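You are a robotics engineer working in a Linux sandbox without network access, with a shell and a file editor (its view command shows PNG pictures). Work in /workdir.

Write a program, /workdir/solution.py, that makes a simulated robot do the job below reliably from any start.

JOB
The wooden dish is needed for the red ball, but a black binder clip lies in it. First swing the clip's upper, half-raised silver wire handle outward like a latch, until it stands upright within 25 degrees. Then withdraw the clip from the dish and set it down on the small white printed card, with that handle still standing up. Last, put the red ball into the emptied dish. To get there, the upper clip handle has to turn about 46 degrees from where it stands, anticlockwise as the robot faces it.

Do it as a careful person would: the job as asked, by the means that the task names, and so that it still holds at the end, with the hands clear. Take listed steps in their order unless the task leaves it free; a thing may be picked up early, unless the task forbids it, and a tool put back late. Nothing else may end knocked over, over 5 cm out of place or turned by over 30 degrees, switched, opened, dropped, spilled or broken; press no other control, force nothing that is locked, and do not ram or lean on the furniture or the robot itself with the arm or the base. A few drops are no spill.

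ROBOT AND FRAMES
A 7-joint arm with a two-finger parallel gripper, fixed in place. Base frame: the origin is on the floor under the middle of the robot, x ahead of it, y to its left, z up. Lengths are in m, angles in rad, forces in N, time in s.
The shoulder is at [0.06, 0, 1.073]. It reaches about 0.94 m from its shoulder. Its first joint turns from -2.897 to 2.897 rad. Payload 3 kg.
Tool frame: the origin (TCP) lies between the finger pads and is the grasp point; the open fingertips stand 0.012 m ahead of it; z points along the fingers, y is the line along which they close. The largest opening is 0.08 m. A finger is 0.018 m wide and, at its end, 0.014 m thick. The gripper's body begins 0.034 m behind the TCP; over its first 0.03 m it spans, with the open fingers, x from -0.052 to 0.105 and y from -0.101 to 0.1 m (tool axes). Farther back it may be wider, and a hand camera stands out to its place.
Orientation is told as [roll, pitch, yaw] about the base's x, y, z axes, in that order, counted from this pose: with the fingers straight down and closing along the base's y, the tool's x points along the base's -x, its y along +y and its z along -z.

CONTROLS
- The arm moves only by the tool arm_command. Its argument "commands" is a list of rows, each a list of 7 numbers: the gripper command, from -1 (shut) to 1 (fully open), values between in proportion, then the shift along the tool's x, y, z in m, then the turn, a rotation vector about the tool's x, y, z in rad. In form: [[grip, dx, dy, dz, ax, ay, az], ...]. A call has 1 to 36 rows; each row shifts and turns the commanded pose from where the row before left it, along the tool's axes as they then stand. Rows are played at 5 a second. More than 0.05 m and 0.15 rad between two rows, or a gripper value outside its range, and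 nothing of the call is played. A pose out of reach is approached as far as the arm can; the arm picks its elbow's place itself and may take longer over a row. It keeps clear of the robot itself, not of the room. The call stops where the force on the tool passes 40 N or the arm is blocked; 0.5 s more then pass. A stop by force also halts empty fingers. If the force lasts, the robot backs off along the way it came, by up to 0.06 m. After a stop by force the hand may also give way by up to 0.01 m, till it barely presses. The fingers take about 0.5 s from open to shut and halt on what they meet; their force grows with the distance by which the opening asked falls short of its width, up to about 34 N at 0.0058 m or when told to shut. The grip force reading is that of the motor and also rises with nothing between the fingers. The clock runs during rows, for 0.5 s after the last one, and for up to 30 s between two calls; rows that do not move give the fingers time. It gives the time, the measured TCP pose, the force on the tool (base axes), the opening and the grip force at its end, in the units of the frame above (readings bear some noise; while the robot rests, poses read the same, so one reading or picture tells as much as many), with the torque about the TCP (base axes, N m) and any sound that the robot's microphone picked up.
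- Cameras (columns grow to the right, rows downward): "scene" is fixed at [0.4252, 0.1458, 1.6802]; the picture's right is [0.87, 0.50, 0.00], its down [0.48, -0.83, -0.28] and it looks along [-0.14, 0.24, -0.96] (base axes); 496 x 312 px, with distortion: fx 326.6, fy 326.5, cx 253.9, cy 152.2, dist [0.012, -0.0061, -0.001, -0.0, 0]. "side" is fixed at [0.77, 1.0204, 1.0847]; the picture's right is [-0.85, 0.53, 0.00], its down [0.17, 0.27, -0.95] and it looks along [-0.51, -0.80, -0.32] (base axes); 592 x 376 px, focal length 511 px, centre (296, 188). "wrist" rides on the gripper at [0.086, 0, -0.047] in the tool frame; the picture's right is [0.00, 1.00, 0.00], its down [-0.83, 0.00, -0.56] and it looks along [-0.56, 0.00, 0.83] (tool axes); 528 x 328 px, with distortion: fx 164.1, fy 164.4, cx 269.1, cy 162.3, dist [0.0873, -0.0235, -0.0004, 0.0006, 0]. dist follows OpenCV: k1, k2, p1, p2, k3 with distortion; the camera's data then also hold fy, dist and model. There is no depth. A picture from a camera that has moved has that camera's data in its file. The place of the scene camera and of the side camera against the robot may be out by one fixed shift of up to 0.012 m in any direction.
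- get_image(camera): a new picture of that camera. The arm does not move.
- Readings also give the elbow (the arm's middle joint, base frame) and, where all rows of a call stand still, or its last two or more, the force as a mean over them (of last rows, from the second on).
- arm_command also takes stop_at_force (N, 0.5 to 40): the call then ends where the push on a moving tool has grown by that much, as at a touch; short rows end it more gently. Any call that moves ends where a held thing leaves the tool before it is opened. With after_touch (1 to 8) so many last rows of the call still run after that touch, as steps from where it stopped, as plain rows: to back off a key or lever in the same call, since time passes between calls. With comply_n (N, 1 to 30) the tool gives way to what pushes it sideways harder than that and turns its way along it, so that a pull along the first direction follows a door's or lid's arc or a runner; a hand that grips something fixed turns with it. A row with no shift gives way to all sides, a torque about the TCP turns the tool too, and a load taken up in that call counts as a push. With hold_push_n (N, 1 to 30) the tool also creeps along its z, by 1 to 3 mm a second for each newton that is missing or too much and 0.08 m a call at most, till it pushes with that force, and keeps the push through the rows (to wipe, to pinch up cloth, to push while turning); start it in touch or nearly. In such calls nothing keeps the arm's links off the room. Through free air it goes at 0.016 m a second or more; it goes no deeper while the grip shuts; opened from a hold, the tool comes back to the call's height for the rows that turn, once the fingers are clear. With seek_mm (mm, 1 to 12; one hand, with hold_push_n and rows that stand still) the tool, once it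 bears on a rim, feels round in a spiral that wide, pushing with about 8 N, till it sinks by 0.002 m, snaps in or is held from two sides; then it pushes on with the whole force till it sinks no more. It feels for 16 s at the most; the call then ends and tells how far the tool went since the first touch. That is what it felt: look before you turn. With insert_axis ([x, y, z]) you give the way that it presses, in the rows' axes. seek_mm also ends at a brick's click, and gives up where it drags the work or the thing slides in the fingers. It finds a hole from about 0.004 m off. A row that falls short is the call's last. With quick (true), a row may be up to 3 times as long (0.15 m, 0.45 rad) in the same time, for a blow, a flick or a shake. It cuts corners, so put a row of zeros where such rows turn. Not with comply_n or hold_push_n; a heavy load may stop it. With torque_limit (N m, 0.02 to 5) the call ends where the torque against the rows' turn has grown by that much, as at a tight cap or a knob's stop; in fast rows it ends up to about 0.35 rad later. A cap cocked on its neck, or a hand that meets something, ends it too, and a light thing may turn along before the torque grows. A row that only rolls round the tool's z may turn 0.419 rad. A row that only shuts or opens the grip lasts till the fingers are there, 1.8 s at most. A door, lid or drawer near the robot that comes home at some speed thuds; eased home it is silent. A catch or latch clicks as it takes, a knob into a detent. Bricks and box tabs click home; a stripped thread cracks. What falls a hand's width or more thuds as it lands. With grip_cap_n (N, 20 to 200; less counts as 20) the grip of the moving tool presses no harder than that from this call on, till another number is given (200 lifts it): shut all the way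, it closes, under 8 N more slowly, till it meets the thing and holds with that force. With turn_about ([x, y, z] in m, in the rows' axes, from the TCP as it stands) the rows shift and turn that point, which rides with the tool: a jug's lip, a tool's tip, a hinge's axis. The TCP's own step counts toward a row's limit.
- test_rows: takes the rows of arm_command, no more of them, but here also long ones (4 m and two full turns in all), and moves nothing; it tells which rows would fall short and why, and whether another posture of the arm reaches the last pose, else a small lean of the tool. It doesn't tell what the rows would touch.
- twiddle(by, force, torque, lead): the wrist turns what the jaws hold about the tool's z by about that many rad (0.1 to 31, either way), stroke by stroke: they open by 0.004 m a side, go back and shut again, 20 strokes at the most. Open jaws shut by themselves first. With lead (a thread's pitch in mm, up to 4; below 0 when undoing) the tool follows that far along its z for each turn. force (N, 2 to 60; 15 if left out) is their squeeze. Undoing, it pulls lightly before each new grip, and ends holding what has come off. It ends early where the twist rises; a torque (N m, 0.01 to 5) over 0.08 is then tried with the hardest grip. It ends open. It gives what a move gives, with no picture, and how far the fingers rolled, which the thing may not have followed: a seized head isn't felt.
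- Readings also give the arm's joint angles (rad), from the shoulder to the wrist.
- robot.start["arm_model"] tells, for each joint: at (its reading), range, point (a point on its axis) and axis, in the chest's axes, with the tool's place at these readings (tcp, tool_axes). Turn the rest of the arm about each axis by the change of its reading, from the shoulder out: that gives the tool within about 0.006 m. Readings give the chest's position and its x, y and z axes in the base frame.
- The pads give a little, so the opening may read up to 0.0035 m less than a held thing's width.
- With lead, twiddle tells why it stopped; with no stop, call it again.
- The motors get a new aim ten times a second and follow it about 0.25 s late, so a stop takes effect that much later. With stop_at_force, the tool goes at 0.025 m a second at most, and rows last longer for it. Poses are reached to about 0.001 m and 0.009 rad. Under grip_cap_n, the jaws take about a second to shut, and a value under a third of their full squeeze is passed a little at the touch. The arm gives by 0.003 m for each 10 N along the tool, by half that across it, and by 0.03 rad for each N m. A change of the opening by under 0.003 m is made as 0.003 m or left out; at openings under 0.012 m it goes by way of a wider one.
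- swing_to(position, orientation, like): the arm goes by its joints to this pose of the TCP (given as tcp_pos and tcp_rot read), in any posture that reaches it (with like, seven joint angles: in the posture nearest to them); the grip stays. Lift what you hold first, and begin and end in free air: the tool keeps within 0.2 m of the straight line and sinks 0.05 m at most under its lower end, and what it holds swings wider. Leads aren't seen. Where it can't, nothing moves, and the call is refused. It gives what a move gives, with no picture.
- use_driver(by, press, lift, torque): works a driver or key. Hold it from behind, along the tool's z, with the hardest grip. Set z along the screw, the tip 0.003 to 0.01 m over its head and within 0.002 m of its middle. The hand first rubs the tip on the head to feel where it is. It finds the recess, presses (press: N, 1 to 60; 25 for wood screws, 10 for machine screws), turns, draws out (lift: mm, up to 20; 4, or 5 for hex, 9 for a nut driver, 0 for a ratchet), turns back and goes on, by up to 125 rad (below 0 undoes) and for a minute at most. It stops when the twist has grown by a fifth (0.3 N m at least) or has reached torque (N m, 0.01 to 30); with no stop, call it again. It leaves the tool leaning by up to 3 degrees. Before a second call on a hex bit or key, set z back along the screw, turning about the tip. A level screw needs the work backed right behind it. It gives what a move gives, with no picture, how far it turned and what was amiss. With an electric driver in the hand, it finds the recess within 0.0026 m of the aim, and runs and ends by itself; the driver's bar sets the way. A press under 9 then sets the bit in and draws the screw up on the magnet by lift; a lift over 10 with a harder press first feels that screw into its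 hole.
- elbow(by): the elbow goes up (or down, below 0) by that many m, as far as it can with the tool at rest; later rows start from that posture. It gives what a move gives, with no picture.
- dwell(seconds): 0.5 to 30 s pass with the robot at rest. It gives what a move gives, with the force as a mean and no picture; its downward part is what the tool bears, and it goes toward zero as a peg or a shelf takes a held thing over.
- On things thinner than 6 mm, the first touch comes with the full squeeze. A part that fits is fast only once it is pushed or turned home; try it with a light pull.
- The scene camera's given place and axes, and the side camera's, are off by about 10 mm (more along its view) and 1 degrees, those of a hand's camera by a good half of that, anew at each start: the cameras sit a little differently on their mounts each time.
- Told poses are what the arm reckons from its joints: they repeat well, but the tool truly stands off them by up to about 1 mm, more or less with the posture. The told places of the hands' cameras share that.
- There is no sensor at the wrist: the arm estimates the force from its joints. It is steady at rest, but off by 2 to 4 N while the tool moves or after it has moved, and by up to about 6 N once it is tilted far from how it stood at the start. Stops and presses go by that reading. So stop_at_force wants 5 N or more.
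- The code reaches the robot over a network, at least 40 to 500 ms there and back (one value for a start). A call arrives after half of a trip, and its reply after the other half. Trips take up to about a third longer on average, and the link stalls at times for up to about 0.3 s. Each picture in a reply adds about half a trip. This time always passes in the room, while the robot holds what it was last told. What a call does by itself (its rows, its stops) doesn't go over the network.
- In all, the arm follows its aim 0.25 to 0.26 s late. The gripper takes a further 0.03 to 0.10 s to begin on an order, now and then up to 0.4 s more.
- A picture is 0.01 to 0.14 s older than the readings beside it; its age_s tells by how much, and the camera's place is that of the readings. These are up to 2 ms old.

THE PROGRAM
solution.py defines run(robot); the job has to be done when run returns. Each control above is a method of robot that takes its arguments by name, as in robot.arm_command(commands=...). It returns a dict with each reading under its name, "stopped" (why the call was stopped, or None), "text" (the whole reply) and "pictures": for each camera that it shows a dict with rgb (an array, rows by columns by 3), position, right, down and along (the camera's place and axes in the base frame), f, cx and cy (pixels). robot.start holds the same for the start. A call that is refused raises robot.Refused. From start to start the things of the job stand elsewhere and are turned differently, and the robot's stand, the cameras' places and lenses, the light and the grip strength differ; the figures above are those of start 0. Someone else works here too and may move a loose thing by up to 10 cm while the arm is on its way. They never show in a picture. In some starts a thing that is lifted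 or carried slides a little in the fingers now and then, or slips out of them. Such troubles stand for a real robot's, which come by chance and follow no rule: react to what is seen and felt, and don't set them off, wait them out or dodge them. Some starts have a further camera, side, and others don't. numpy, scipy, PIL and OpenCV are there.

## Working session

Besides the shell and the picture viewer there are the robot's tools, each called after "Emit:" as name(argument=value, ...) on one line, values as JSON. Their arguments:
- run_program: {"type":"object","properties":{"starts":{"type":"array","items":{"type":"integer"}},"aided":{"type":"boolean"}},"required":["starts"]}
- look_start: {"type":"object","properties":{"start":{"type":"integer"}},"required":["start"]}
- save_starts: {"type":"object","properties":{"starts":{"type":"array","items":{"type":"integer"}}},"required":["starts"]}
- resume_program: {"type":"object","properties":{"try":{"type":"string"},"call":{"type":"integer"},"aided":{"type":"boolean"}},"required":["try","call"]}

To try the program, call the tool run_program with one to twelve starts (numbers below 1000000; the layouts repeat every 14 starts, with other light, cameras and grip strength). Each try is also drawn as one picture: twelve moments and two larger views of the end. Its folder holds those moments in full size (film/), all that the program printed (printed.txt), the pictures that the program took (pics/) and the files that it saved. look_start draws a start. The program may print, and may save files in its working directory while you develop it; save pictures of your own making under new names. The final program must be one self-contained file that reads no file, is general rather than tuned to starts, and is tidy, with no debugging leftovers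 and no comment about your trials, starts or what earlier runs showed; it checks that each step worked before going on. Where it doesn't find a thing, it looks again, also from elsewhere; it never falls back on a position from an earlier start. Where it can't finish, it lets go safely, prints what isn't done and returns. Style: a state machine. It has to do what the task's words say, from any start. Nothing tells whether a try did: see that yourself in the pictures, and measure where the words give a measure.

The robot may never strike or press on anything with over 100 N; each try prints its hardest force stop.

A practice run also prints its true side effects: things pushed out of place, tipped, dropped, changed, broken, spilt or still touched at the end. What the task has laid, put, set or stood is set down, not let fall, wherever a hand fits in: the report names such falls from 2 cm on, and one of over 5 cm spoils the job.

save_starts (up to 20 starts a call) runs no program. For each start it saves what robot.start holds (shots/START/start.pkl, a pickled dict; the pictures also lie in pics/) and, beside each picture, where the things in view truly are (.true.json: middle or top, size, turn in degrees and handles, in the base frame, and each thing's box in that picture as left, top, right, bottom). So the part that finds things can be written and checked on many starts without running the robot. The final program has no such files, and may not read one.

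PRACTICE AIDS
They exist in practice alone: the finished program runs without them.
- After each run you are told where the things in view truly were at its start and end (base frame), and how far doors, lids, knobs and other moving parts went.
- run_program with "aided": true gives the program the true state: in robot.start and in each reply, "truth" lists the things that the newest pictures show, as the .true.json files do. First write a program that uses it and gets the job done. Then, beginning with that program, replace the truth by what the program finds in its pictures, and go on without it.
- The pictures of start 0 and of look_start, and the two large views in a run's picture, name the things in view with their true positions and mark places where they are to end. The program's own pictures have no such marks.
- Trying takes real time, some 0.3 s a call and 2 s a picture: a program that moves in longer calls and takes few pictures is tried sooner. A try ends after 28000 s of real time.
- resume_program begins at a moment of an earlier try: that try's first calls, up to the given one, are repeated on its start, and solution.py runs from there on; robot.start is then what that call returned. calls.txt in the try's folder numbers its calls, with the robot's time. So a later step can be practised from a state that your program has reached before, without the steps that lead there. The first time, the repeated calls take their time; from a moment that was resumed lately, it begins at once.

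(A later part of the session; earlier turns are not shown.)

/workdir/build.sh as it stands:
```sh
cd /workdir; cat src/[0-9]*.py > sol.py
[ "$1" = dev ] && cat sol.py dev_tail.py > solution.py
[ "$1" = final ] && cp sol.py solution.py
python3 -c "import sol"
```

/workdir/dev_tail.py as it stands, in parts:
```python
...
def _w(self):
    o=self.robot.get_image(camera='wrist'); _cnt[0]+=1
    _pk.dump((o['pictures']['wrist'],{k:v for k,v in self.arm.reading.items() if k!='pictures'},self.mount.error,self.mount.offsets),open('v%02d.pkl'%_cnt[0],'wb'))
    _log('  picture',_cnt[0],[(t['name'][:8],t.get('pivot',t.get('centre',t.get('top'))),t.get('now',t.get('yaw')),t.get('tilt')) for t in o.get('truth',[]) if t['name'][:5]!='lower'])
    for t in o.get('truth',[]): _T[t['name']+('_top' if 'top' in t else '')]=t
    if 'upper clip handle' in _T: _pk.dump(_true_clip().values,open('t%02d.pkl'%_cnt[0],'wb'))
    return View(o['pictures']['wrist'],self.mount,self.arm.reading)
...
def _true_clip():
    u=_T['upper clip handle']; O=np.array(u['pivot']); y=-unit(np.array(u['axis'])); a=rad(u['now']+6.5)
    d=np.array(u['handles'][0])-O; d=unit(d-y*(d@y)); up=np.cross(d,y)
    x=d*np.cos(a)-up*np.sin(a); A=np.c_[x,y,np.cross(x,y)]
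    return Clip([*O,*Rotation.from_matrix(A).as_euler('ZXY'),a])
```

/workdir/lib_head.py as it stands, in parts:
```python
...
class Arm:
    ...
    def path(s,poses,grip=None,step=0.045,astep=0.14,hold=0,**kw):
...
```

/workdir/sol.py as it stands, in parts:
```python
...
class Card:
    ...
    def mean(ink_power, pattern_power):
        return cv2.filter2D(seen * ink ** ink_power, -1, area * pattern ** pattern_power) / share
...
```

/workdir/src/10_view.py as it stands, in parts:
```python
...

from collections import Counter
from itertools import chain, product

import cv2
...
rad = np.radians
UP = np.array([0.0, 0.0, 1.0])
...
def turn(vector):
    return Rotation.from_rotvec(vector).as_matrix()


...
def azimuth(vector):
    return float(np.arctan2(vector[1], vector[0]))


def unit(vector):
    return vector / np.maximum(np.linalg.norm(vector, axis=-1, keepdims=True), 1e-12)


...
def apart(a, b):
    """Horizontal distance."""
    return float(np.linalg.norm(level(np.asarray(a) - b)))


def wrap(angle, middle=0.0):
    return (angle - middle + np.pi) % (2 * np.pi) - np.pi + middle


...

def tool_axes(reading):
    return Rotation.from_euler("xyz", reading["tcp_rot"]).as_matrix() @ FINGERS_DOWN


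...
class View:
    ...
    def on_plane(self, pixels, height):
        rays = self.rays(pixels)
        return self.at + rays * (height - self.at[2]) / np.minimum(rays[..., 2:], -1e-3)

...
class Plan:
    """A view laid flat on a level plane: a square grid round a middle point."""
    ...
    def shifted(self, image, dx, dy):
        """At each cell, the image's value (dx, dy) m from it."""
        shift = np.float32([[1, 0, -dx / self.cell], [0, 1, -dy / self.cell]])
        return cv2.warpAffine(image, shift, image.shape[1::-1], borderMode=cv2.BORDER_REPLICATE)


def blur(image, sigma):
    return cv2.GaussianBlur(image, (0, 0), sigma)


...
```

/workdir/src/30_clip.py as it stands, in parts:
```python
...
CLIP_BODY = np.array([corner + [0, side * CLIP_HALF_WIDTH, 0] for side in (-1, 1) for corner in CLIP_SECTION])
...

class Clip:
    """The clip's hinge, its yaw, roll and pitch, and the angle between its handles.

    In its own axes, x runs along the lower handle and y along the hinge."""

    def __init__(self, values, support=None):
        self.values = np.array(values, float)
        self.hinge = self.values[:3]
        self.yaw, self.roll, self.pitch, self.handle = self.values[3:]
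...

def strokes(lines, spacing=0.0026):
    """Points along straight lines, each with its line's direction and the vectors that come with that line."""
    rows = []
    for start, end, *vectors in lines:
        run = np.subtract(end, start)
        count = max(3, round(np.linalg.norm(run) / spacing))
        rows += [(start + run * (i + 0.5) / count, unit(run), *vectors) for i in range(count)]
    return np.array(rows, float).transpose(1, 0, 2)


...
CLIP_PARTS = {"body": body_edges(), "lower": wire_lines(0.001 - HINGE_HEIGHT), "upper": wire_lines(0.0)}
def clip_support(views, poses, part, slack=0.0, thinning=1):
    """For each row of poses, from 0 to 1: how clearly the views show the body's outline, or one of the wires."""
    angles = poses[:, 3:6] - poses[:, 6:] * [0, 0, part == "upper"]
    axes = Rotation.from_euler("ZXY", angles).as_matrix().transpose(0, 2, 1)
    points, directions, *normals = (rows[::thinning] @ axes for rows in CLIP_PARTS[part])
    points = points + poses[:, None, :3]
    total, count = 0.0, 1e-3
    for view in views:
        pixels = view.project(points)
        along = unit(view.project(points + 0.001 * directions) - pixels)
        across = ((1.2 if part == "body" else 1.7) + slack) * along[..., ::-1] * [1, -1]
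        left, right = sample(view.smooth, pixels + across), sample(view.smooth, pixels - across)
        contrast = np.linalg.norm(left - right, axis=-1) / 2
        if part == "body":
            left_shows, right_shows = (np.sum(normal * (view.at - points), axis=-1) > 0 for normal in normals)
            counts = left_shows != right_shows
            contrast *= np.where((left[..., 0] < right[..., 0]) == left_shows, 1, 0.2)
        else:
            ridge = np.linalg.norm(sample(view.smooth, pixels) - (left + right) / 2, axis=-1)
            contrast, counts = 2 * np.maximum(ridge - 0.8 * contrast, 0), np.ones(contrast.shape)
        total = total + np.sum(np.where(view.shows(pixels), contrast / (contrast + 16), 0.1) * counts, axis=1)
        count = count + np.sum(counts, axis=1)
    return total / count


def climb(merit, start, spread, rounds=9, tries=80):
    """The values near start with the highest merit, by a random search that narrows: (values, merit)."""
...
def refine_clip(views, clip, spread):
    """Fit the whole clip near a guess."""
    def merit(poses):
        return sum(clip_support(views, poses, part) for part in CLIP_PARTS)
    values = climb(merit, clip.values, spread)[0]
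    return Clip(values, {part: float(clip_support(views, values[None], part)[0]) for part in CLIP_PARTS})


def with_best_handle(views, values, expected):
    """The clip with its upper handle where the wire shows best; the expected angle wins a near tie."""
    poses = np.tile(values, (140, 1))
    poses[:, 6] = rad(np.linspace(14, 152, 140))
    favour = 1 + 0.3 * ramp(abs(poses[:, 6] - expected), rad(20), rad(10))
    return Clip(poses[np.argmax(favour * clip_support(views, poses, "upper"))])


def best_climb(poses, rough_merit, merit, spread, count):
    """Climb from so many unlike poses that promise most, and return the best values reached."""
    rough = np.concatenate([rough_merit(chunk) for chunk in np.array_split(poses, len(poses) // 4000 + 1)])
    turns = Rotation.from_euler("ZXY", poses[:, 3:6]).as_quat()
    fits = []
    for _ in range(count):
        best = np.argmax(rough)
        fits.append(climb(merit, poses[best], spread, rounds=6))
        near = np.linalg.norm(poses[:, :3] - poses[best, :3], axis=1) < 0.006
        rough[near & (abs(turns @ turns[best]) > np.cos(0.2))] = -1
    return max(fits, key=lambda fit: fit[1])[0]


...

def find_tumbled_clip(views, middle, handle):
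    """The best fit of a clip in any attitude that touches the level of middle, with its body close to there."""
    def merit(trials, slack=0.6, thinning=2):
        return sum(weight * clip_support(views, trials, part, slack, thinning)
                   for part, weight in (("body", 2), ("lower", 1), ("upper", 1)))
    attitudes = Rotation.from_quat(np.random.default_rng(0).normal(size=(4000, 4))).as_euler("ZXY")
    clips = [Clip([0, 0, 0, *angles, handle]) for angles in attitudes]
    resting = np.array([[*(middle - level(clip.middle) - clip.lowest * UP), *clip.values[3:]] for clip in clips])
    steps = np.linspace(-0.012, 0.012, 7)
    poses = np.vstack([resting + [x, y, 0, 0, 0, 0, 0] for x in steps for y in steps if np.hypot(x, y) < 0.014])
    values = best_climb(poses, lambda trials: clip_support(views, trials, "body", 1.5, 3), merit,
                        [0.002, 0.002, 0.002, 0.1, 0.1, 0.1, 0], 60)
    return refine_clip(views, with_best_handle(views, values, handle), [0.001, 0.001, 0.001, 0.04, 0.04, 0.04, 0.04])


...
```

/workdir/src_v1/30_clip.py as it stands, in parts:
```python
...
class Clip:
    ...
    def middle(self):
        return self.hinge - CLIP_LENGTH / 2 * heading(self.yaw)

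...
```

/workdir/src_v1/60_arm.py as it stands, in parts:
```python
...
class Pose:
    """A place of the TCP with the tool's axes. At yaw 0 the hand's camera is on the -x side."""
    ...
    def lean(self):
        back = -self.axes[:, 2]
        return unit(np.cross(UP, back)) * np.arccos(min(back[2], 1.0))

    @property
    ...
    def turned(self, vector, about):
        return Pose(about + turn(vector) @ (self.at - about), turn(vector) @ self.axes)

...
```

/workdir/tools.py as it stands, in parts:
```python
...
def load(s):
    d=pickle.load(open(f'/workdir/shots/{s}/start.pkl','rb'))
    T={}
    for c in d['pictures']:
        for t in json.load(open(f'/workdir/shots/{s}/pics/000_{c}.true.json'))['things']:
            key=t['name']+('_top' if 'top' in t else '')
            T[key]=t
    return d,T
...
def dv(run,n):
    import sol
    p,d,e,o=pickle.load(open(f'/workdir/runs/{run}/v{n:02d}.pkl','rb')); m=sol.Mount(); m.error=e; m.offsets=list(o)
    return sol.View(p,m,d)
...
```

View /workdir/pics/z.png

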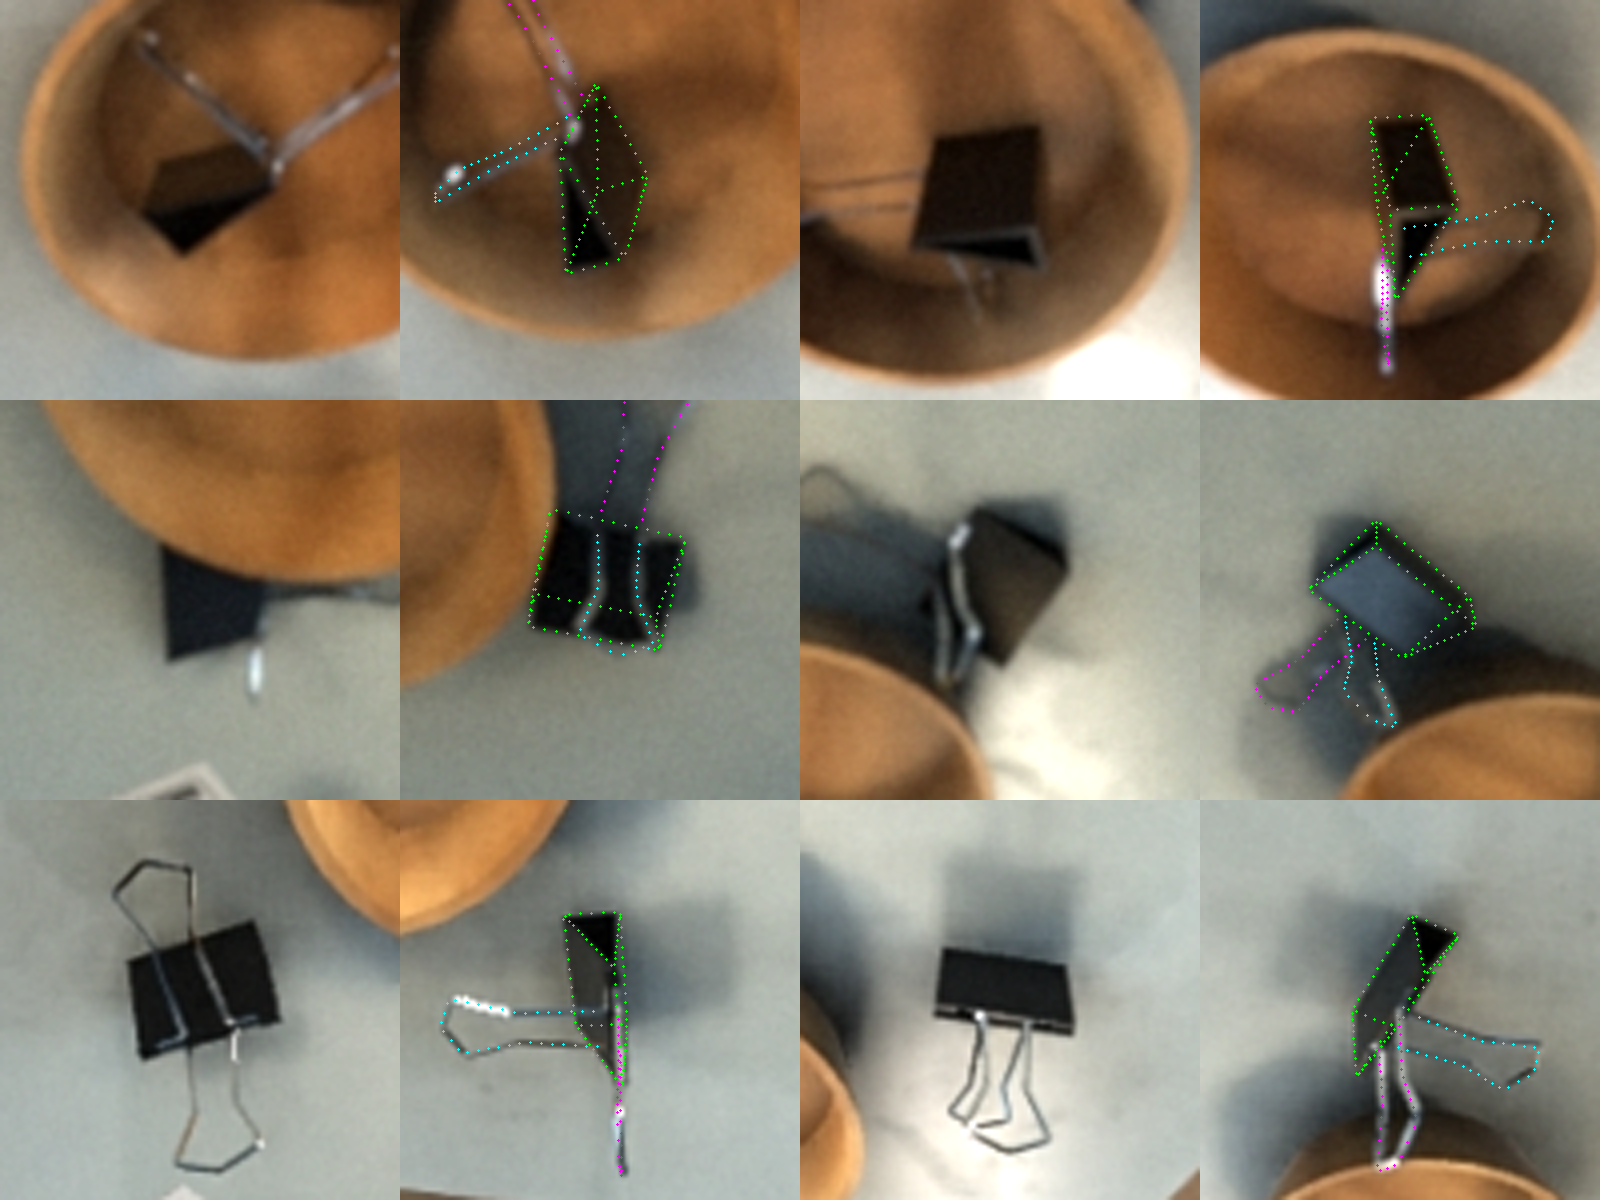

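```bash
cd /workdir && cp -r src src_v2 && python3 - <<'EOF'
import re
p='src/30_clip.py'; s=open(p).read()
a=s.index('class Clip:'); b=s.index('def strokes(')
s=s[:a]+'''def clip_axes(poses, part="body"):
    """For each row of clip values, the axes of the body or of one of the wires: along it, along the hinge, up."""
    own = Rotation.from_rotvec(poses[:, 3:4] * UP) * Rotation.from_rotvec(poses[:, 4:7] * [1, 1, 0])
    return (own * Rotation.from_rotvec(poses[:, 6:] * [0, -1, 0]) if part == "upper" else own).as_matrix()


class Clip:
    """The clip's hinge, its yaw, its roll and pitch (as one rotation vector), and the angle between its handles."""

    def __init__(self, values, support=None):
        self.values = np.array(values, float)
        self.hinge, self.yaw, self.handle = self.values[:3], self.values[3], self.values[6]
        self.tilt = np.linalg.norm(self.values[4:6])
        self.axes = self.axes_of("body")
        self.body = self.hinge + CLIP_BODY @ self.axes.T
        self.middle = self.body.mean(axis=0)
        self.support = support

    @classmethod
    def of(cls, hinge, axes, handle):
        lean = lean_of(axes[:, 2])
        yaw = azimuth(turn(-lean) @ axes[:, 0])
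        return cls([*hinge, yaw, *(turn(-yaw * UP) @ lean)[:2], handle])

    @property
    def is_sure(self):
        return self.support["body"] > 0.26 and self.support["lower"] + self.support["upper"] > 0.52

    @property
    def is_flat(self):
        return self.tilt < rad(9)

    @property
    def merit(self):
        return sum(self.support.values())

    @cached_property
    def points(self):
        return np.vstack([self.body, *(self.points_of(part) for part in CLIP_PARTS)])

    @property
    def lowest(self):
        return self.points[:, 2].min()

    def axes_of(self, part):
        return clip_axes(self.values[None], part)[0]

    def points_of(self, part):
        return self.hinge + CLIP_PARTS[part][0] @ self.axes_of(part).T

    def with_handle(self, handle):
        return Clip([*self.values[:6], handle])

    def hand_for(self, hand, place, yaw, tilt):
        """Where the hand that holds it has to go for it to rest on that place, with this yaw and at most this tilt."""
        lean = self.values[4:6] * min(1.0, tilt / max(self.tilt, 1e-6))
        goal = Clip([0, 0, 0, yaw, *lean, self.handle])
        rotation = goal.axes @ self.axes.T
        return Pose(place - goal.lowest * UP + rotation @ (hand.at - self.hinge), rotation @ hand.axes)

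    def carried(self, before, after):
        """Where it is once the hand that holds it has gone from one pose to the other."""
        rotation = after.axes @ before.axes.T
        return Clip.of(after.at + rotation @ (self.hinge - before.at), rotation @ self.axes, self.handle)


'''+s[b:]
s=s.replace('''    angles = poses[:, 3:6] - poses[:, 6:] * [0, 0, part == "upper"]
    axes = Rotation.from_euler("ZXY", angles).as_matrix().transpose(0, 2, 1)
''','''    axes = clip_axes(poses, part).transpose(0, 2, 1)
''')
s=s.replace('''turns = Rotation.from_euler("ZXY", poses[:, 3:6]).as_quat()''','''turns = Rotation.from_matrix(clip_axes(poses)).as_quat()''')
a=s.index('def find_tumbled_clip(')
s=s[:a]+'''def find_tumbled_clip(views, middle, reach, handle):
    """The best fit of a clip in any attitude that rests on the level of middle, with its body within reach of it."""
    def merit(trials):
        return sum(weight * clip_support(views, trials, part, 0.6, 2)
                   for part, weight in (("body", 2), ("lower", 1), ("upper", 1)))
    attitudes = Rotation.from_quat(np.random.default_rng(0).normal(size=(4000, 4))).as_matrix()
    clips = [Clip.of(np.zeros(3), axes, handle) for axes in attitudes]
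    values = np.array([[*-clip.middle, *clip.values[3:]] for clip in clips])
    heights = np.array([clip.middle[2] - clip.lowest for clip in clips])
    poses = np.vstack([values[abs(heights - (core[2] - middle[2])) < 0.004] + [*core, 0, 0, 0, 0]
                       for core in dark_cores(views, middle, reach)])
    values = best_climb(poses, lambda trials: clip_support(views, trials, "body", 1.5, 3), merit,
                        [0.002, 0.002, 0.002, 0.1, 0.1, 0.1, 0], 60)
    return refine_clip(views, with_best_handle(views, values, handle), [0.001, 0.001, 0.001, 0.04, 0.04, 0.04, 0.04])


def dark_cores(views, middle, reach):
    """The points over the level of middle, and within reach of it, that look darkest from all sides."""
    plans = [[Plan(view, middle + height * UP, reach, 0.004) for view in views] for height in np.arange(1, 8) * 0.004]
    shade = np.array([np.mean([np.log(blur(plan.rgb[..., 0], 0.7) + 15) for plan in row], axis=0) for row in plans])
    return np.array([row[0].points for row in plans]).reshape(-1, 3)[np.argsort(shade, axis=None)[:200]]


def held_clip(view, clip, hand):
    """Fit the clip that hangs in the fingers: it may have slid along, tipped or twisted since this guess."""
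    x, y, z = hand.axes.T
    slides = [hand.shifted(by) for by in (0.003 * x, 0.001 * y, 0.003 * z, 0.004 * unit(view.at - clip.hinge))]
    slides += [hand.turned(by, hand.at) for by in (0.1 * y, 0.06 * z)]
    spread = wrap(np.array([clip.carried(hand, slid).values - clip.values for slid in slides]))
    rough = climb(lambda poses: clip_support([view], poses, "body", 1.5, 2), clip.values, 1.5 * spread, 6, 200)[0]
    fits = [refine_clip([view], Clip(guess), 0.5 * spread) for guess in (clip.values, rough)]
    return max(fits, key=lambda fit: 2 * fit.support["body"] + fit.support["lower"])
'''
open(p,'w').write(s)

p='src/10_view.py'; s=open(p).read()
s=s.replace('from collections import Counter\n','from collections import Counter\nfrom functools import cached_property\n')
s=s.replace('''def tool_axes(reading):''','''def lean_of(direction):
    """The rotation vector that tips the vertical into this direction."""
    return unit(np.cross(UP, direction)) * np.arccos(np.clip(direction[2], -1, 1))


def tool_axes(reading):''')
open(p,'w').write(s)
p='src/60_arm.py'; s=open(p).read()
s=s.replace('''        back = -self.axes[:, 2]
        return unit(np.cross(UP, back)) * np.arccos(min(back[2], 1.0))
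''','''        return lean_of(-self.axes[:, 2])
''')
open(p,'w').write(s)
p='dev_tail.py'; s=open(p).read()
s=s.replace("return Clip([*O,*Rotation.from_matrix(A).as_euler('ZXY'),a])","return Clip.of(O,A,a)")
s=s.replace("_pk.dump(_true_clip().values,open('t%02d.pkl'","_pk.dump(_true_clip().values,open('u%02d.pkl'")
open(p,'w').write(s)
EOF
sh build.sh
cat > t_tumble.py <<'EOF'
import sys,pickle,sol,numpy as np,glob,os,time,re
from tools import *
from multiprocessing import Pool
def true(run,n):
    f=f'/workdir/runs/{run}/u{n:02d}.pkl'
    if os.path.exists(f): return sol.Clip(pickle.load(open(f,'rb')))
    v=pickle.load(open(f'/workdir/runs/{run}/t{n:02d}.pkl','rb'))
    return sol.Clip.of(v[:3],sol.Rotation.from_euler('ZXY',v[3:6]).as_matrix(),v[6])
def cases(pats,most=1):
    out=[]
    for pat in pats:
      for d in sorted(glob.glob(f'runs/{pat}*')):
        run=d[5:]; st=None; ns=[]; seen={}
        for l in list(open(d+'/log.txt'))+['STATE end t 0 table 0']:
            if l.startswith('DROP') or 'STATE pick' in l: seen={}
            if l.startswith('STATE'):
                if st in('seek_clip','examine_clip') and len(ns)>1 and seen.get(st,0)<most:
                    seen[st]=seen.get(st,0)+1; out.append((run,st,ns,table))
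                st=l.split()[1]; ns=[]; table=float(l.split()[-1]) if 'None' not in l else 0
            if l.startswith('  picture'): ns.append(int(l.split()[1]))
    return out
def one(a):
    run,st,ns,table=a
    V=[dv(run,n) for n in ns]; T=true(run,ns[-1])
    mid=np.mean([v.on_plane(v.middle,table+0.01) for v in V],axis=0); mid[2]=table+0.002
    t=time.time()
    c=sol.find_tumbled_clip(V,mid,0.13 if st=='seek_clip' else 0.06,np.radians(95))
    err=sol.Rotation.from_matrix(c.axes.T@T.axes).magnitude()
    cores=sol.dark_cores(V,mid,0.13 if st=='seek_clip' else 0.06); d=np.linalg.norm(cores-T.middle,axis=1)
    return '%-13s %-5s n%-3d tilt %3.0f off %3.0f | err %4.1f mm %5.1f deg h %4.1f sup %s sure %d | core rank %d dmin %.1f | %.0fs'%(run,st[:4],ns[0],np.degrees(T.tilt),1e3*sol.apart(mid,T.middle),1e3*np.linalg.norm(c.middle-T.middle),np.degrees(err),np.degrees(c.handle-T.handle),np.round(list(c.support.values()),2),c.is_sure,np.argmax(d<0.004),1e3*d.min(),time.time()-t)
if __name__=='__main__':
    with Pool(2) as P:
        for r in P.imap(one,cases(sys.argv[1:])): print(r,flush=True)
EOF
OMP_NUM_THREADS=1 python3 t_tumble.py 012
```

```text
012_start0    seek  n13  tilt   2 off  29 | err 29.5 mm 113.2 deg h -1.8 sup [0.33 0.31 0.15] sure 0 | core rank 0 dmin 20.0 | 5s
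012_start0    exam  n15  tilt   2 off   4 | err  2.1 mm   4.9 deg h  3.4 sup [0.55 0.37 0.49] sure 1 | core rank 131 dmin 3.3 | 8s
012_start0    seek  n25  tilt 102 off  81 | err  2.1 mm   8.5 deg h  1.3 sup [0.49 0.24 0.18] sure 0 | core rank 27 dmin 2.4 | 5s
012_start0    exam  n27  tilt 102 off  10 | err  2.6 mm   3.5 deg h -2.1 sup [0.49 0.42 0.23] sure 1 | core rank 9 dmin 2.7 | 8s
012_start2    seek  n13  tilt   1 off  12 | err  3.6 mm   6.6 deg h -80.4 sup [0.55 0.73 0.29] sure 1 | core rank 0 dmin 4.0 | 5s
012_start2    exam  n15  tilt   1 off   2 | err  1.9 mm   1.0 deg h -2.3 sup [0.61 0.75 0.53] sure 1 | core rank 38 dmin 2.1 | 8s
012_start2    seek  n25  tilt  48 off  52 | err 32.4 mm 124.4 deg h  1.9 sup [0.38 0.13 0.36] sure 0 | core rank 0 dmin 9.9 | 5s
012_start2    exam  n27  tilt  48 off   3 | err  0.6 mm   1.1 deg h  2.3 sup [0.54 0.57 0.63] sure 1 | core rank 56 dmin 1.1 | 8s
012_start2    seek  n35  tilt 102 off  49 | err  2.2 mm   3.8 deg h  1.2 sup [0.64 0.55 0.28] sure 1 | core rank 30 dmin 2.4 | 5s
012_start2    exam  n37  tilt 102 off  13 | err  2.2 mm   2.8 deg h  0.0 sup [0.59 0.57 0.28] sure 1 | core rank 7 dmin 2.3 | 9s
012_start2    seek  n43  tilt 102 off   0 | err  2.4 mm   2.4 deg h  1.2 sup [0.56 0.48 0.47] sure 1 | core rank 59 dmin 0.8 | 5s
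012_start2    exam  n45  tilt 102 off   5 | err  1.5 mm   1.8 deg h  0.0 sup [0.59 0.47 0.29] sure 1 | core rank 17 dmin 2.0 | 9s
012_start2    seek  n51  tilt 102 off   0 | err  1.6 mm   1.5 deg h  0.3 sup [0.58 0.46 0.46] sure 1 | core rank 3 dmin 0.9 | 5s
012_start2    exam  n53  tilt 102 off   7 | err  2.4 mm   3.3 deg h  0.3 sup [0.58 0.41 0.29] sure 1 | core rank 9 dmin 1.7 | 9s
012_start2    seek  n59  tilt 102 off   1 | err  2.1 mm   3.9 deg h  2.0 sup [0.56 0.41 0.41] sure 1 | core rank 4 dmin 1.2 | 5s
012_start2    exam  n61  tilt 102 off   4 | err  1.0 mm   2.2 deg h -1.0 sup [0.57 0.48 0.31] sure 1 | core rank 20 dmin 2.2 | 9s
012_start2    seek  n67  tilt 102 off   2 | err  1.3 mm   2.7 deg h  1.6 sup [0.56 0.42 0.41] sure 1 | core rank 13 dmin 1.9 | 5s
012_start2    exam  n69  tilt 102 off   6 | err  1.8 mm   5.7 deg h  2.2 sup [0.58 0.36 0.23] sure 1 | core rank 8 dmin 2.5 | 9s
012_start2    seek  n81  tilt 102 off   2 | err  1.9 mm   2.0 deg h  1.2 sup [0.58 0.44 0.48] sure 1 | core rank 42 dmin 2.0 | 5s
012_start2    exam  n83  tilt 102 off   7 | err  2.3 mm   3.8 deg h  1.4 sup [0.57 0.43 0.27] sure 1 | core rank 7 dmin 1.3 | 9s
012_start2    seek  n89  tilt 102 off   1 | err  2.3 mm   3.5 deg h  1.5 sup [0.57 0.45 0.43] sure 1 | core rank 7 dmin 1.5 | 6s
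012_start2    exam  n91  tilt 102 off   5 | err  1.6 mm   2.4 deg h -0.2 sup [0.57 0.47 0.26] sure 1 | core rank 11 dmin 2.3 | 9s
012_start2    seek  n97  tilt 102 off   1 | err  3.8 mm   6.5 deg h  1.9 sup [0.55 0.48 0.3 ] sure 1 | core rank 9 dmin 1.2 | 5s
012_start2    exam  n99  tilt 102 off   7 | err  2.1 mm   2.7 deg h  1.1 sup [0.6  0.49 0.25] sure 1 | core rank 6 dmin 2.1 | 8s
012_start2    seek  n105 tilt 102 off   2 | err  2.0 mm   1.6 deg h  0.3 sup [0.57 0.44 0.37] sure 1 | core rank 10 dmin 2.3 | 5s
012_start2    exam  n107 tilt 102 off   6 | err  1.8 mm   2.6 deg h  0.3 sup [0.58 0.47 0.29] sure 1 | core rank 14 dmin 1.4 | 8s
012_start2    seek  n113 tilt 102 off   2 | err  1.5 mm   2.3 deg h -1.2 sup [0.56 0.46 0.44] sure 1 | core rank 11 dmin 2.1 | 5s
012_start2    exam  n115 tilt 102 off   5 | err  2.5 mm   3.6 deg h  1.1 sup [0.57 0.47 0.27] sure 1 | core rank 17 dmin 1.7 | 8s
012_start2    seek  n121 tilt 102 off   1 | err  2.0 mm   4.1 deg h  1.7 sup [0.57 0.46 0.4 ] sure 1 | core rank 14 dmin 1.2 | 5s
012_start2    exam  n123 tilt 102 off   4 | err  2.2 mm   3.1 deg h  0.5 sup [0.57 0.49 0.27] sure 1 | core rank 6 dmin 1.6 | 8s
012_start2    seek  n129 tilt 102 off   1 | err  1.3 mm   5.7 deg h  4.9 sup [0.54 0.45 0.34] sure 1 | core rank 35 dmin 1.2 | 5s
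012_start2    exam  n131 tilt 102 off   4 | err  1.6 mm   4.5 deg h  1.7 sup [0.58 0.44 0.28] sure 1 | core rank 5 dmin 2.2 | 9s
012_start3    seek  n9   tilt   0 off   2 | err  8.4 mm  24.9 deg h -2.6 sup [0.4  0.2  0.28] sure 0 | core rank 0 dmin 7.4 | 5s
012_start3    exam  n11  tilt   0 off   2 | err  0.9 mm   0.9 deg h -1.8 sup [0.52 0.67 0.59] sure 1 | core rank 89 dmin 2.1 | 8s
012_start3    seek  n21  tilt  90 off  28 | err  0.5 mm   1.1 deg h -1.2 sup [0.58 0.56 0.63] sure 1 | core rank 79 dmin 1.4 | 5s
012_start3    exam  n23  tilt  90 off   3 | err  0.3 mm   1.5 deg h  0.5 sup [0.66 0.52 0.74] sure 1 | core rank 1 dmin 2.9 | 9s
012_start3    seek  n31  tilt  30 off  28 | err  2.5 mm   6.2 deg h -3.9 sup [0.51 0.37 0.52] sure 1 | core rank 0 dmin 5.7 | 6s
012_start3    exam  n33  tilt  30 off   4 | err  1.0 mm   1.7 deg h  0.1 sup [0.49 0.44 0.63] sure 1 | core rank 66 dmin 2.8 | 9s
012_start3    seek  n41  tilt   1 off  65 | err 24.9 mm 103.2 deg h -22.2 sup [0.49 0.09 0.27] sure 0 | core rank 0 dmin 14.7 | 5s
012_start3    exam  n43  tilt   1 off   2 | err  1.3 mm   0.6 deg h -0.6 sup [0.59 0.61 0.56] sure 1 | core rank 41 dmin 2.2 | 9s
012_start3    seek  n53  tilt  90 off  36 | err  0.3 mm   1.0 deg h  0.5 sup [0.54 0.62 0.65] sure 1 | core rank 16 dmin 2.1 | 5s
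012_start3    exam  n55  tilt  90 off  10 | err  2.0 mm   5.7 deg h -4.8 sup [0.51 0.3  0.66] sure 1 | core rank 35 dmin 2.0 | 9s
012_start3    seek  n61  tilt  90 off   0 | err  2.0 mm   1.3 deg h  0.6 sup [0.53 0.65 0.62] sure 1 | core rank 85 dmin 1.4 | 6s
012_start3    exam  n63  tilt  90 off   2 | err  0.7 mm   8.3 deg h -5.6 sup [0.57 0.23 0.54] sure 1 | core rank 26 dmin 2.3 | 9s
012_start3    seek  n69  tilt  90 off   1 | err  0.9 mm   1.6 deg h -2.2 sup [0.53 0.64 0.64] sure 1 | core rank 54 dmin 1.6 | 5s
012_start3    exam  n71  tilt  90 off   3 | err  1.2 mm   2.0 deg h  4.0 sup [0.58 0.47 0.69] sure 1 | core rank 17 dmin 2.7 | 9s
012_start3    seek  n77  tilt  90 off   1 | err  2.1 mm   6.6 deg h -5.6 sup [0.47 0.34 0.63] sure 1 | core rank 50 dmin 1.9 | 5s
012_start3    exam  n79  tilt  90 off   3 | err  0.6 mm   1.6 deg h  1.4 sup [0.58 0.45 0.7 ] sure 1 | core rank 25 dmin 2.6 | 9s
012_start3    seek  n85  tilt  90 off   1 | err  2.8 mm   2.4 deg h  2.4 sup [0.52 0.56 0.62] sure 1 | core rank 42 dmin 1.5 | 5s
012_start3    exam  n87  tilt  90 off   3 | err  0.7 mm   1.1 deg h -1.5 sup [0.56 0.46 0.66] sure 1 | core rank 21 dmin 2.7 | 9s
012_start3    seek  n93  tilt  90 off   2 | err  1.5 mm   3.1 deg h -4.3 sup [0.5  0.54 0.63] sure 1 | core rank 9 dmin 2.2 | 5s
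012_start3    exam  n95  tilt  90 off   3 | err  0.6 mm   1.9 deg h  2.0 sup [0.58 0.52 0.69] sure 1 | core rank 22 dmin 2.5 | 10s
012_start3    seek  n101 tilt  90 off   1 | err  0.9 mm   1.6 deg h  1.8 sup [0.54 0.62 0.63] sure 1 | core rank 65 dmin 2.9 | 6s
012_start3    exam  n103 tilt  90 off   9 | err  1.7 mm   1.5 deg h -0.2 sup [0.56 0.41 0.68] sure 1 | core rank 27 dmin 2.0 | 9s
012_start3    seek  n109 tilt  90 off   1 | err  3.8 mm   9.2 deg h -1.1 sup [0.46 0.37 0.32] sure 1 | core rank 119 dmin 3.0 | 5s
012_start3    exam  n111 tilt  90 off   7 | err  0.7 mm   7.7 deg h -4.9 sup [0.57 0.25 0.54] sure 1 | core rank 86 dmin 2.2 | 10s
012_start3    seek  n117 tilt  90 off   1 | err  1.2 mm   3.2 deg h -3.0 sup [0.5  0.59 0.61] sure 1 | core rank 124 dmin 1.5 | 6s
012_start3    exam  n119 tilt  90 off   3 | err  2.1 mm   5.9 deg h -6.0 sup [0.49 0.3  0.67] sure 1 | core rank 34 dmin 2.4 | 10s
012_start3    seek  n125 tilt  90 off   1 | err  1.2 mm   0.7 deg h -3.3 sup [0.5  0.6  0.58] sure 1 | core rank 76 dmin 1.5 | 6s
012_start3    exam  n127 tilt  90 off   3 | err  0.5 mm   0.8 deg h -1.2 sup [0.56 0.54 0.67] sure 1 | core rank 20 dmin 2.4 | 10s
012_start3    seek  n133 tilt  90 off   0 | err  1.8 mm   0.7 deg h  1.8 sup [0.53 0.61 0.63] sure 1 | core rank 95 dmin 1.4 | 6s
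012_start3    exam  n135 tilt  90 off   2 | err  1.5 mm   5.2 deg h -5.2 sup [0.52 0.32 0.62] sure 1 | core rank 39 dmin 2.6 | 10s
012_start3    seek  n141 tilt  90 off   1 | err  0.5 mm   1.4 deg h -3.7 sup [0.52 0.6  0.54] sure 1 | core rank 101 dmin 1.6 | 6s
012_start3    exam  n143 tilt  90 off   9 | err  1.1 mm   6.7 deg h -4.7 sup [0.55 0.27 0.57] sure 1 | core rank 40 dmin 2.1 | 10s
012_start4    seek  n13  tilt   3 off  21 | err 20.4 mm  81.7 deg h 13.5 sup [0.44 0.23 0.12] sure 0 | core rank 0 dmin 9.4 | 6s
012_start4    exam  n15  tilt   3 off   2 | err  1.9 mm   6.6 deg h  5.6 sup [0.47 0.18 0.47] sure 1 | core rank 43 dmin 2.2 | 10s
012_start5    seek  n13  tilt  90 off  41 | err  2.4 mm   9.3 deg h -1.2 sup [0.58 0.27 0.52] sure 1 | core rank 3 dmin 2.2 | 6s
012_start5    exam  n15  tilt  90 off   7 | err  0.9 mm   1.6 deg h -0.6 sup [0.63 0.66 0.66] sure 1 | core rank 3 dmin 2.1 | 11s
012_start5    seek  n21  tilt  90 off   2 | err  1.5 mm   7.6 deg h  2.3 sup [0.55 0.4  0.51] sure 1 | core rank 91 dmin 2.1 | 6s
012_start5    exam  n23  tilt  90 off   1 | err  0.6 mm   2.9 deg h  0.6 sup [0.69 0.46 0.61] sure 1 | core rank 2 dmin 1.4 | 10s
012_start5    seek  n29  tilt  90 off   1 | err  1.6 mm  10.6 deg h  3.8 sup [0.54 0.52 0.41] sure 1 | core rank 80 dmin 1.7 | 7s
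012_start5    exam  n31  tilt  90 off   7 | err  0.7 mm   1.7 deg h  2.3 sup [0.65 0.65 0.66] sure 1 | core rank 8 dmin 2.3 | 11s
012_start5    seek  n37  tilt  90 off   1 | err  0.9 mm   1.3 deg h  1.9 sup [0.57 0.68 0.56] sure 1 | core rank 90 dmin 3.0 | 6s
012_start5    exam  n39  tilt  90 off   9 | err  0.4 mm   1.5 deg h  0.9 sup [0.66 0.53 0.67] sure 1 | core rank 4 dmin 1.2 | 11s
012_start5    seek  n45  tilt  90 off   1 | err  0.5 mm   1.1 deg h  1.7 sup [0.58 0.61 0.57] sure 1 | core rank 127 dmin 1.9 | 6s
012_start5    exam  n47  tilt  90 off   9 | err  0.9 mm   1.7 deg h -0.3 sup [0.63 0.59 0.68] sure 1 | core rank 2 dmin 1.5 | 10s
012_start5    seek  n53  tilt  90 off   1 | err  0.6 mm   4.3 deg h  2.0 sup [0.59 0.39 0.56] sure 1 | core rank 74 dmin 1.8 | 6s
012_start5    exam  n55  tilt  90 off   9 | err  0.7 mm   1.3 deg h -0.0 sup [0.63 0.56 0.66] sure 1 | core rank 9 dmin 1.2 | 10s
012_start5    seek  n61  tilt  90 off   1 | err  0.5 mm  11.7 deg h  2.8 sup [0.52 0.53 0.39] sure 1 | core rank 139 dmin 3.0 | 6s
012_start5    exam  n63  tilt  90 off   7 | err  0.6 mm   1.6 deg h  0.5 sup [0.65 0.66 0.7 ] sure 1 | core rank 15 dmin 2.4 | 11s
012_start5    seek  n69  tilt  90 off   1 | err  0.4 mm   1.7 deg h  1.7 sup [0.61 0.58 0.56] sure 1 | core rank 74 dmin 1.7 | 6s
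012_start5    exam  n71  tilt  90 off   1 | err  0.8 mm   3.7 deg h -0.7 sup [0.67 0.43 0.62] sure 1 | core rank 6 dmin 1.5 | 10s
012_start5    seek  n77  tilt  90 off   2 | err  2.0 mm   4.3 deg h  0.5 sup [0.55 0.54 0.39] sure 1 | core rank 110 dmin 2.1 | 6s
012_start5    exam  n79  tilt  90 off  10 | err  0.9 mm   3.4 deg h -0.7 sup [0.62 0.34 0.69] sure 1 | core rank 7 dmin 1.3 | 10s
012_start5    seek  n85  tilt  90 off   2 | err  2.8 mm   4.8 deg h  2.9 sup [0.54 0.55 0.4 ] sure 1 | core rank 119 dmin 2.6 | 6s
012_start5    exam  n87  tilt  90 off   8 | err  0.3 mm   1.2 deg h  0.5 sup [0.64 0.6  0.69] sure 1 | core rank 4 dmin 1.5 | 10s
012_start5    seek  n94  tilt  90 off   2 | err  2.6 mm   7.6 deg h  1.6 sup [0.55 0.54 0.43] sure 1 | core rank 84 dmin 2.1 | 6s
012_start5    exam  n96  tilt  90 off   9 | err  0.5 mm   1.4 deg h  0.4 sup [0.65 0.6  0.67] sure 1 | core rank 3 dmin 1.2 | 10s
012_start5    seek  n102 tilt  90 off   1 | err  1.6 mm   1.2 deg h -0.4 sup [0.55 0.59 0.56] sure 1 | core rank 134 dmin 1.8 | 6s
012_start5    exam  n104 tilt  90 off   7 | err  0.5 mm   1.0 deg h  1.2 sup [0.65 0.64 0.66] sure 1 | core rank 12 dmin 2.1 | 10s
012_start6    seek  n13  tilt  90 off  59 | err  2.3 mm   7.8 deg h -3.5 sup [0.57 0.34 0.7 ] sure 1 | core rank 16 dmin 2.3 | 6s
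012_start6    exam  n15  tilt  90 off   1 | err  1.9 mm   2.9 deg h  0.1 sup [0.52 0.44 0.74] sure 1 | core rank 30 dmin 2.1 | 10s
012_start6    seek  n21  tilt  90 off   4 | err  2.0 mm   6.7 deg h -0.5 sup [0.58 0.33 0.66] sure 1 | core rank 14 dmin 1.9 | 6s
012_start6    exam  n23  tilt  90 off   9 | err  1.8 mm   3.4 deg h -1.1 sup [0.56 0.48 0.76] sure 1 | core rank 38 dmin 2.0 | 10s
012_start6    seek  n29  tilt  90 off   4 | err  3.2 mm   6.5 deg h -1.7 sup [0.63 0.43 0.73] sure 1 | core rank 9 dmin 1.9 | 6s
012_start6    exam  n31  tilt  90 off   9 | err  2.0 mm   4.2 deg h -2.4 sup [0.53 0.42 0.73] sure 1 | core rank 36 dmin 2.8 | 9s
012_start6    seek  n37  tilt  90 off   4 | err  3.4 mm   1.8 deg h  4.9 sup [0.65 0.37 0.67] sure 1 | core rank 5 dmin 2.0 | 6s
012_start6    exam  n39  tilt  90 off   9 | err  1.5 mm   3.0 deg h -0.5 sup [0.56 0.47 0.76] sure 1 | core rank 57 dmin 1.9 | 10s
012_start6    seek  n45  tilt  90 off   4 | err  2.6 mm   1.2 deg h  3.3 sup [0.65 0.42 0.67] sure 1 | core rank 9 dmin 1.9 | 5s
012_start6    exam  n47  tilt  90 off  10 | err  1.6 mm   3.6 deg h -1.3 sup [0.56 0.46 0.75] sure 1 | core rank 39 dmin 2.1 | 9s
012_start6    seek  n53  tilt  90 off   4 | err  2.3 mm   6.0 deg h -1.5 sup [0.6  0.41 0.72] sure 1 | core rank 3 dmin 1.9 | 6s
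012_start6    exam  n55  tilt  90 off  10 | err  2.2 mm   3.3 deg h  0.0 sup [0.55 0.47 0.75] sure 1 | core rank 49 dmin 2.2 | 9s
012_start6    seek  n61  tilt  90 off   4 | err  3.0 mm   6.3 deg h -1.3 sup [0.61 0.27 0.7 ] sure 1 | core rank 10 dmin 1.9 | 6s
012_start6    exam  n63  tilt  90 off   9 | err  1.7 mm   2.6 deg h -0.5 sup [0.56 0.47 0.76] sure 1 | core rank 49 dmin 1.9 | 9s
012_start6    seek  n69  tilt  90 off   4 | err  4.2 mm   3.0 deg h  4.3 sup [0.64 0.4  0.7 ] sure 1 | core rank 19 dmin 1.9 | 6s
012_start6    exam  n71  tilt  90 off   9 | err  1.8 mm   5.9 deg h -0.8 sup [0.55 0.38 0.72] sure 1 | core rank 52 dmin 2.4 | 9s
012_start6    seek  n77  tilt  90 off   4 | err  2.1 mm   5.4 deg h -3.5 sup [0.58 0.44 0.73] sure 1 | core rank 7 dmin 1.9 | 5s
012_start6    exam  n79  tilt  90 off   9 | err  1.9 mm   3.4 deg h -0.3 sup [0.56 0.47 0.74] sure 1 | core rank 49 dmin 2.0 | 9s
012_start6    seek  n85  tilt  90 off   4 | err  4.1 mm   2.4 deg h  5.5 sup [0.63 0.38 0.69] sure 1 | core rank 12 dmin 1.9 | 6s
012_start6    exam  n87  tilt  90 off  10 | err  1.6 mm   3.7 deg h -1.1 sup [0.55 0.47 0.76] sure 1 | core rank 35 dmin 2.0 | 9s
012_start6    seek  n93  tilt  90 off   4 | err  0.8 mm   2.5 deg h -0.2 sup [0.65 0.38 0.72] sure 1 | core rank 7 dmin 1.9 | 6s
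012_start6    exam  n95  tilt  90 off  10 | err  1.0 mm   1.8 deg h  0.0 sup [0.55 0.61 0.72] sure 1 | core rank 49 dmin 2.6 | 9s
012_start6    seek  n101 tilt  90 off   4 | err  4.3 mm   9.1 deg h -1.2 sup [0.57 0.46 0.69] sure 1 | core rank 9 dmin 1.9 | 5s
012_start6    exam  n103 tilt  90 off  11 | err  0.8 mm   0.6 deg h  1.6 sup [0.55 0.59 0.74] sure 1 | core rank 63 dmin 2.8 | 8s
```

```bash
cd /workdir && python3 - <<'EOF'
p='src/30_clip.py'; s=open(p).read()
old=s[s.index('    values = best_climb(poses, lambda trials: clip_support(views, trials, "body", 1.5, 3), merit,'):s.index('def dark_cores')]
new='''    spread = np.diag([0.002, 0.002, 0.002, 0.1, 0.1, 0.1, 0])
    values = best_climb(poses, lambda trials: clip_support(views, trials, "body", 1.5, 3), merit, spread, 60)
    spread = np.vstack([spread, [0, 0, 0, 0, 0, 0, 0.1], [0, 0, 0, 0, 0, 0.1, 0.1]])
    values = climb(merit, with_best_handle(views, values, handle).values, 0.7 * spread, 9, 400)[0]
    return refine_clip(views, Clip(values), 0.35 * spread)


def find_any_clip(views, middle, reach, handle):
    """The best fit of a clip that lies flat, unless one that has tumbled fits clearly better."""
    flat, tumbled = (find(views, middle, reach, handle) for find in (find_clip, find_tumbled_clip))
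    return flat if tumbled.merit < flat.merit + 0.1 else tumbled


'''
s=s.replace(old,new)
open(p,'w').write(s)
s=open('t_tumble.py').read()
s=s.replace("c=sol.find_tumbled_clip(V,mid,0.13 if st=='seek_clip' else 0.06","c=sol.find_any_clip(V,mid,0.13 if st=='seek_clip' else 0.04")
s=s.replace("if l.startswith('DROP') or 'STATE pick' in l: seen={}","if l.startswith('DROP'): seen={}")
s=s.replace("cases(sys.argv[1:])","cases(sys.argv[2:],int(sys.argv[1]))")
s=s.replace("    cores=sol.dark_cores(V,mid,0.13 if st=='seek_clip' else 0.06); d=np.linalg.norm(cores-T.middle,axis=1)\n","")
s=s.replace(" | core rank %d dmin %.1f | %.0fs"," %.0fs").replace("np.argmax(d<0.004),1e3*d.min(),","")
open('t_tumble.py','w').write(s)
EOF
sh build.sh; OMP_NUM_THREADS=1 python3 t_tumble.py 2 012
```

```text
012_start0    seek  n13  tilt   2 off  29 | err  1.5 mm   2.1 deg h -0.7 sup [0.53 0.39 0.41] sure 1 7s
012_start0    exam  n15  tilt   2 off   4 | err  1.4 mm   2.1 deg h -0.2 sup [0.55 0.34 0.5 ] sure 1 11s
012_start0    seek  n25  tilt 102 off  81 | err  0.7 mm   3.0 deg h -2.1 sup [0.51 0.29 0.17] sure 0 7s
012_start0    exam  n27  tilt 102 off  10 | err  0.7 mm   1.5 deg h  0.5 sup [0.54 0.45 0.22] sure 1 11s
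012_start0    seek  n31  tilt 102 off  10 | err 54.4 mm 142.9 deg h  2.7 sup [0.45 0.04 0.47] sure 0 6s
012_start0    exam  n33  tilt 102 off  56 | err 56.4 mm 174.9 deg h  3.8 sup [0.33 0.12 0.19] sure 0 11s
012_start2    seek  n13  tilt   1 off  12 | err  1.2 mm   1.6 deg h -100.9 sup [0.55 0.76 0.76] sure 1 7s
012_start2    exam  n15  tilt   1 off   2 | err  1.1 mm   1.2 deg h -1.0 sup [0.61 0.77 0.52] sure 1 10s
012_start2    seek  n25  tilt  48 off  52 | err  3.7 mm  48.6 deg h -41.5 sup [0.45 0.23 0.41] sure 1 6s
012_start2    exam  n27  tilt  48 off   3 | err  0.7 mm   1.0 deg h  2.8 sup [0.54 0.57 0.63] sure 1 10s
012_start2    seek  n35  tilt 102 off  49 | err  2.1 mm   3.1 deg h  0.8 sup [0.65 0.55 0.28] sure 1 6s
012_start2    exam  n37  tilt 102 off  13 | err  1.7 mm   2.1 deg h  0.9 sup [0.59 0.57 0.3 ] sure 1 10s
012_start2    seek  n43  tilt 102 off   0 | err  2.3 mm   4.0 deg h  2.3 sup [0.56 0.45 0.44] sure 1 7s
012_start2    exam  n45  tilt 102 off   5 | err  1.0 mm   1.9 deg h  1.1 sup [0.59 0.47 0.3 ] sure 1 11s
012_start3    seek  n9   tilt   0 off   2 | err  0.8 mm   0.4 deg h -0.1 sup [0.45 0.64 0.65] sure 1 6s
012_start3    exam  n11  tilt   0 off   2 | err  0.7 mm   0.5 deg h -0.2 sup [0.52 0.67 0.59] sure 1 10s
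012_start3    seek  n21  tilt  90 off  28 | err  0.8 mm   1.3 deg h  0.7 sup [0.58 0.56 0.64] sure 1 6s
012_start3    exam  n23  tilt  90 off   3 | err  0.6 mm   2.0 deg h  1.1 sup [0.65 0.52 0.74] sure 1 10s
012_start3    seek  n31  tilt  30 off  28 | err  4.2 mm   7.2 deg h -1.8 sup [0.5  0.39 0.52] sure 1 6s
012_start3    exam  n33  tilt  30 off   4 | err  1.8 mm   3.6 deg h  2.1 sup [0.5  0.46 0.62] sure 1 10s
012_start3    seek  n41  tilt   1 off  65 | err  1.1 mm   1.3 deg h  0.9 sup [0.54 0.55 0.28] sure 1 6s
012_start3    exam  n43  tilt   1 off   2 | err  1.3 mm   1.3 deg h  0.2 sup [0.59 0.61 0.56] sure 1 10s
012_start3    seek  n53  tilt  90 off  36 | err  0.6 mm   1.0 deg h  2.1 sup [0.55 0.62 0.66] sure 1 6s
012_start3    exam  n55  tilt  90 off  10 | err  0.5 mm   1.5 deg h  1.0 sup [0.56 0.49 0.67] sure 1 11s
012_start3    seek  n61  tilt  90 off   0 | err  1.2 mm   1.6 deg h  1.6 sup [0.53 0.67 0.62] sure 1 7s
012_start3    exam  n63  tilt  90 off   2 | err  0.8 mm   1.9 deg h  2.3 sup [0.57 0.5  0.69] sure 1 11s
012_start4    seek  n13  tilt   3 off  21 | err  1.3 mm   2.7 deg h -0.2 sup [0.45 0.15 0.61] sure 1 7s
012_start4    exam  n15  tilt   3 off   2 | err  0.9 mm   2.7 deg h  0.2 sup [0.49 0.2  0.45] sure 1 11s
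012_start4    seek  n19  tilt   3 off   2 | err  1.5 mm   2.7 deg h  0.8 sup [0.47 0.16 0.5 ] sure 1 7s
012_start4    exam  n21  tilt   3 off   1 | err  1.0 mm   2.8 deg h  0.0 sup [0.49 0.19 0.42] sure 1 10s
012_start5    seek  n13  tilt  90 off  41 | err  2.3 mm   9.7 deg h -1.8 sup [0.57 0.27 0.52] sure 1 6s
012_start5    exam  n15  tilt  90 off   7 | err  0.6 mm   1.5 deg h  0.3 sup [0.64 0.67 0.67] sure 1 11s
012_start5    seek  n21  tilt  90 off   2 | err  0.9 mm   1.9 deg h  3.0 sup [0.58 0.55 0.56] sure 1 7s
012_start5    exam  n23  tilt  90 off   1 | err  0.5 mm   1.4 deg h  1.1 sup [0.68 0.55 0.63] sure 1 11s
012_start6    seek  n13  tilt  90 off  59 | err  1.8 mm   4.5 deg h  1.0 sup [0.62 0.34 0.7 ] sure 1 6s
012_start6    exam  n15  tilt  90 off   1 | err  0.6 mm   1.9 deg h  3.1 sup [0.53 0.53 0.74] sure 1 10s
012_start6    seek  n21  tilt  90 off   4 | err  2.6 mm   7.3 deg h -0.4 sup [0.56 0.33 0.66] sure 1 7s
012_start6    exam  n23  tilt  90 off   9 | err  1.1 mm   1.7 deg h  1.4 sup [0.56 0.55 0.77] sure 1 10s
```

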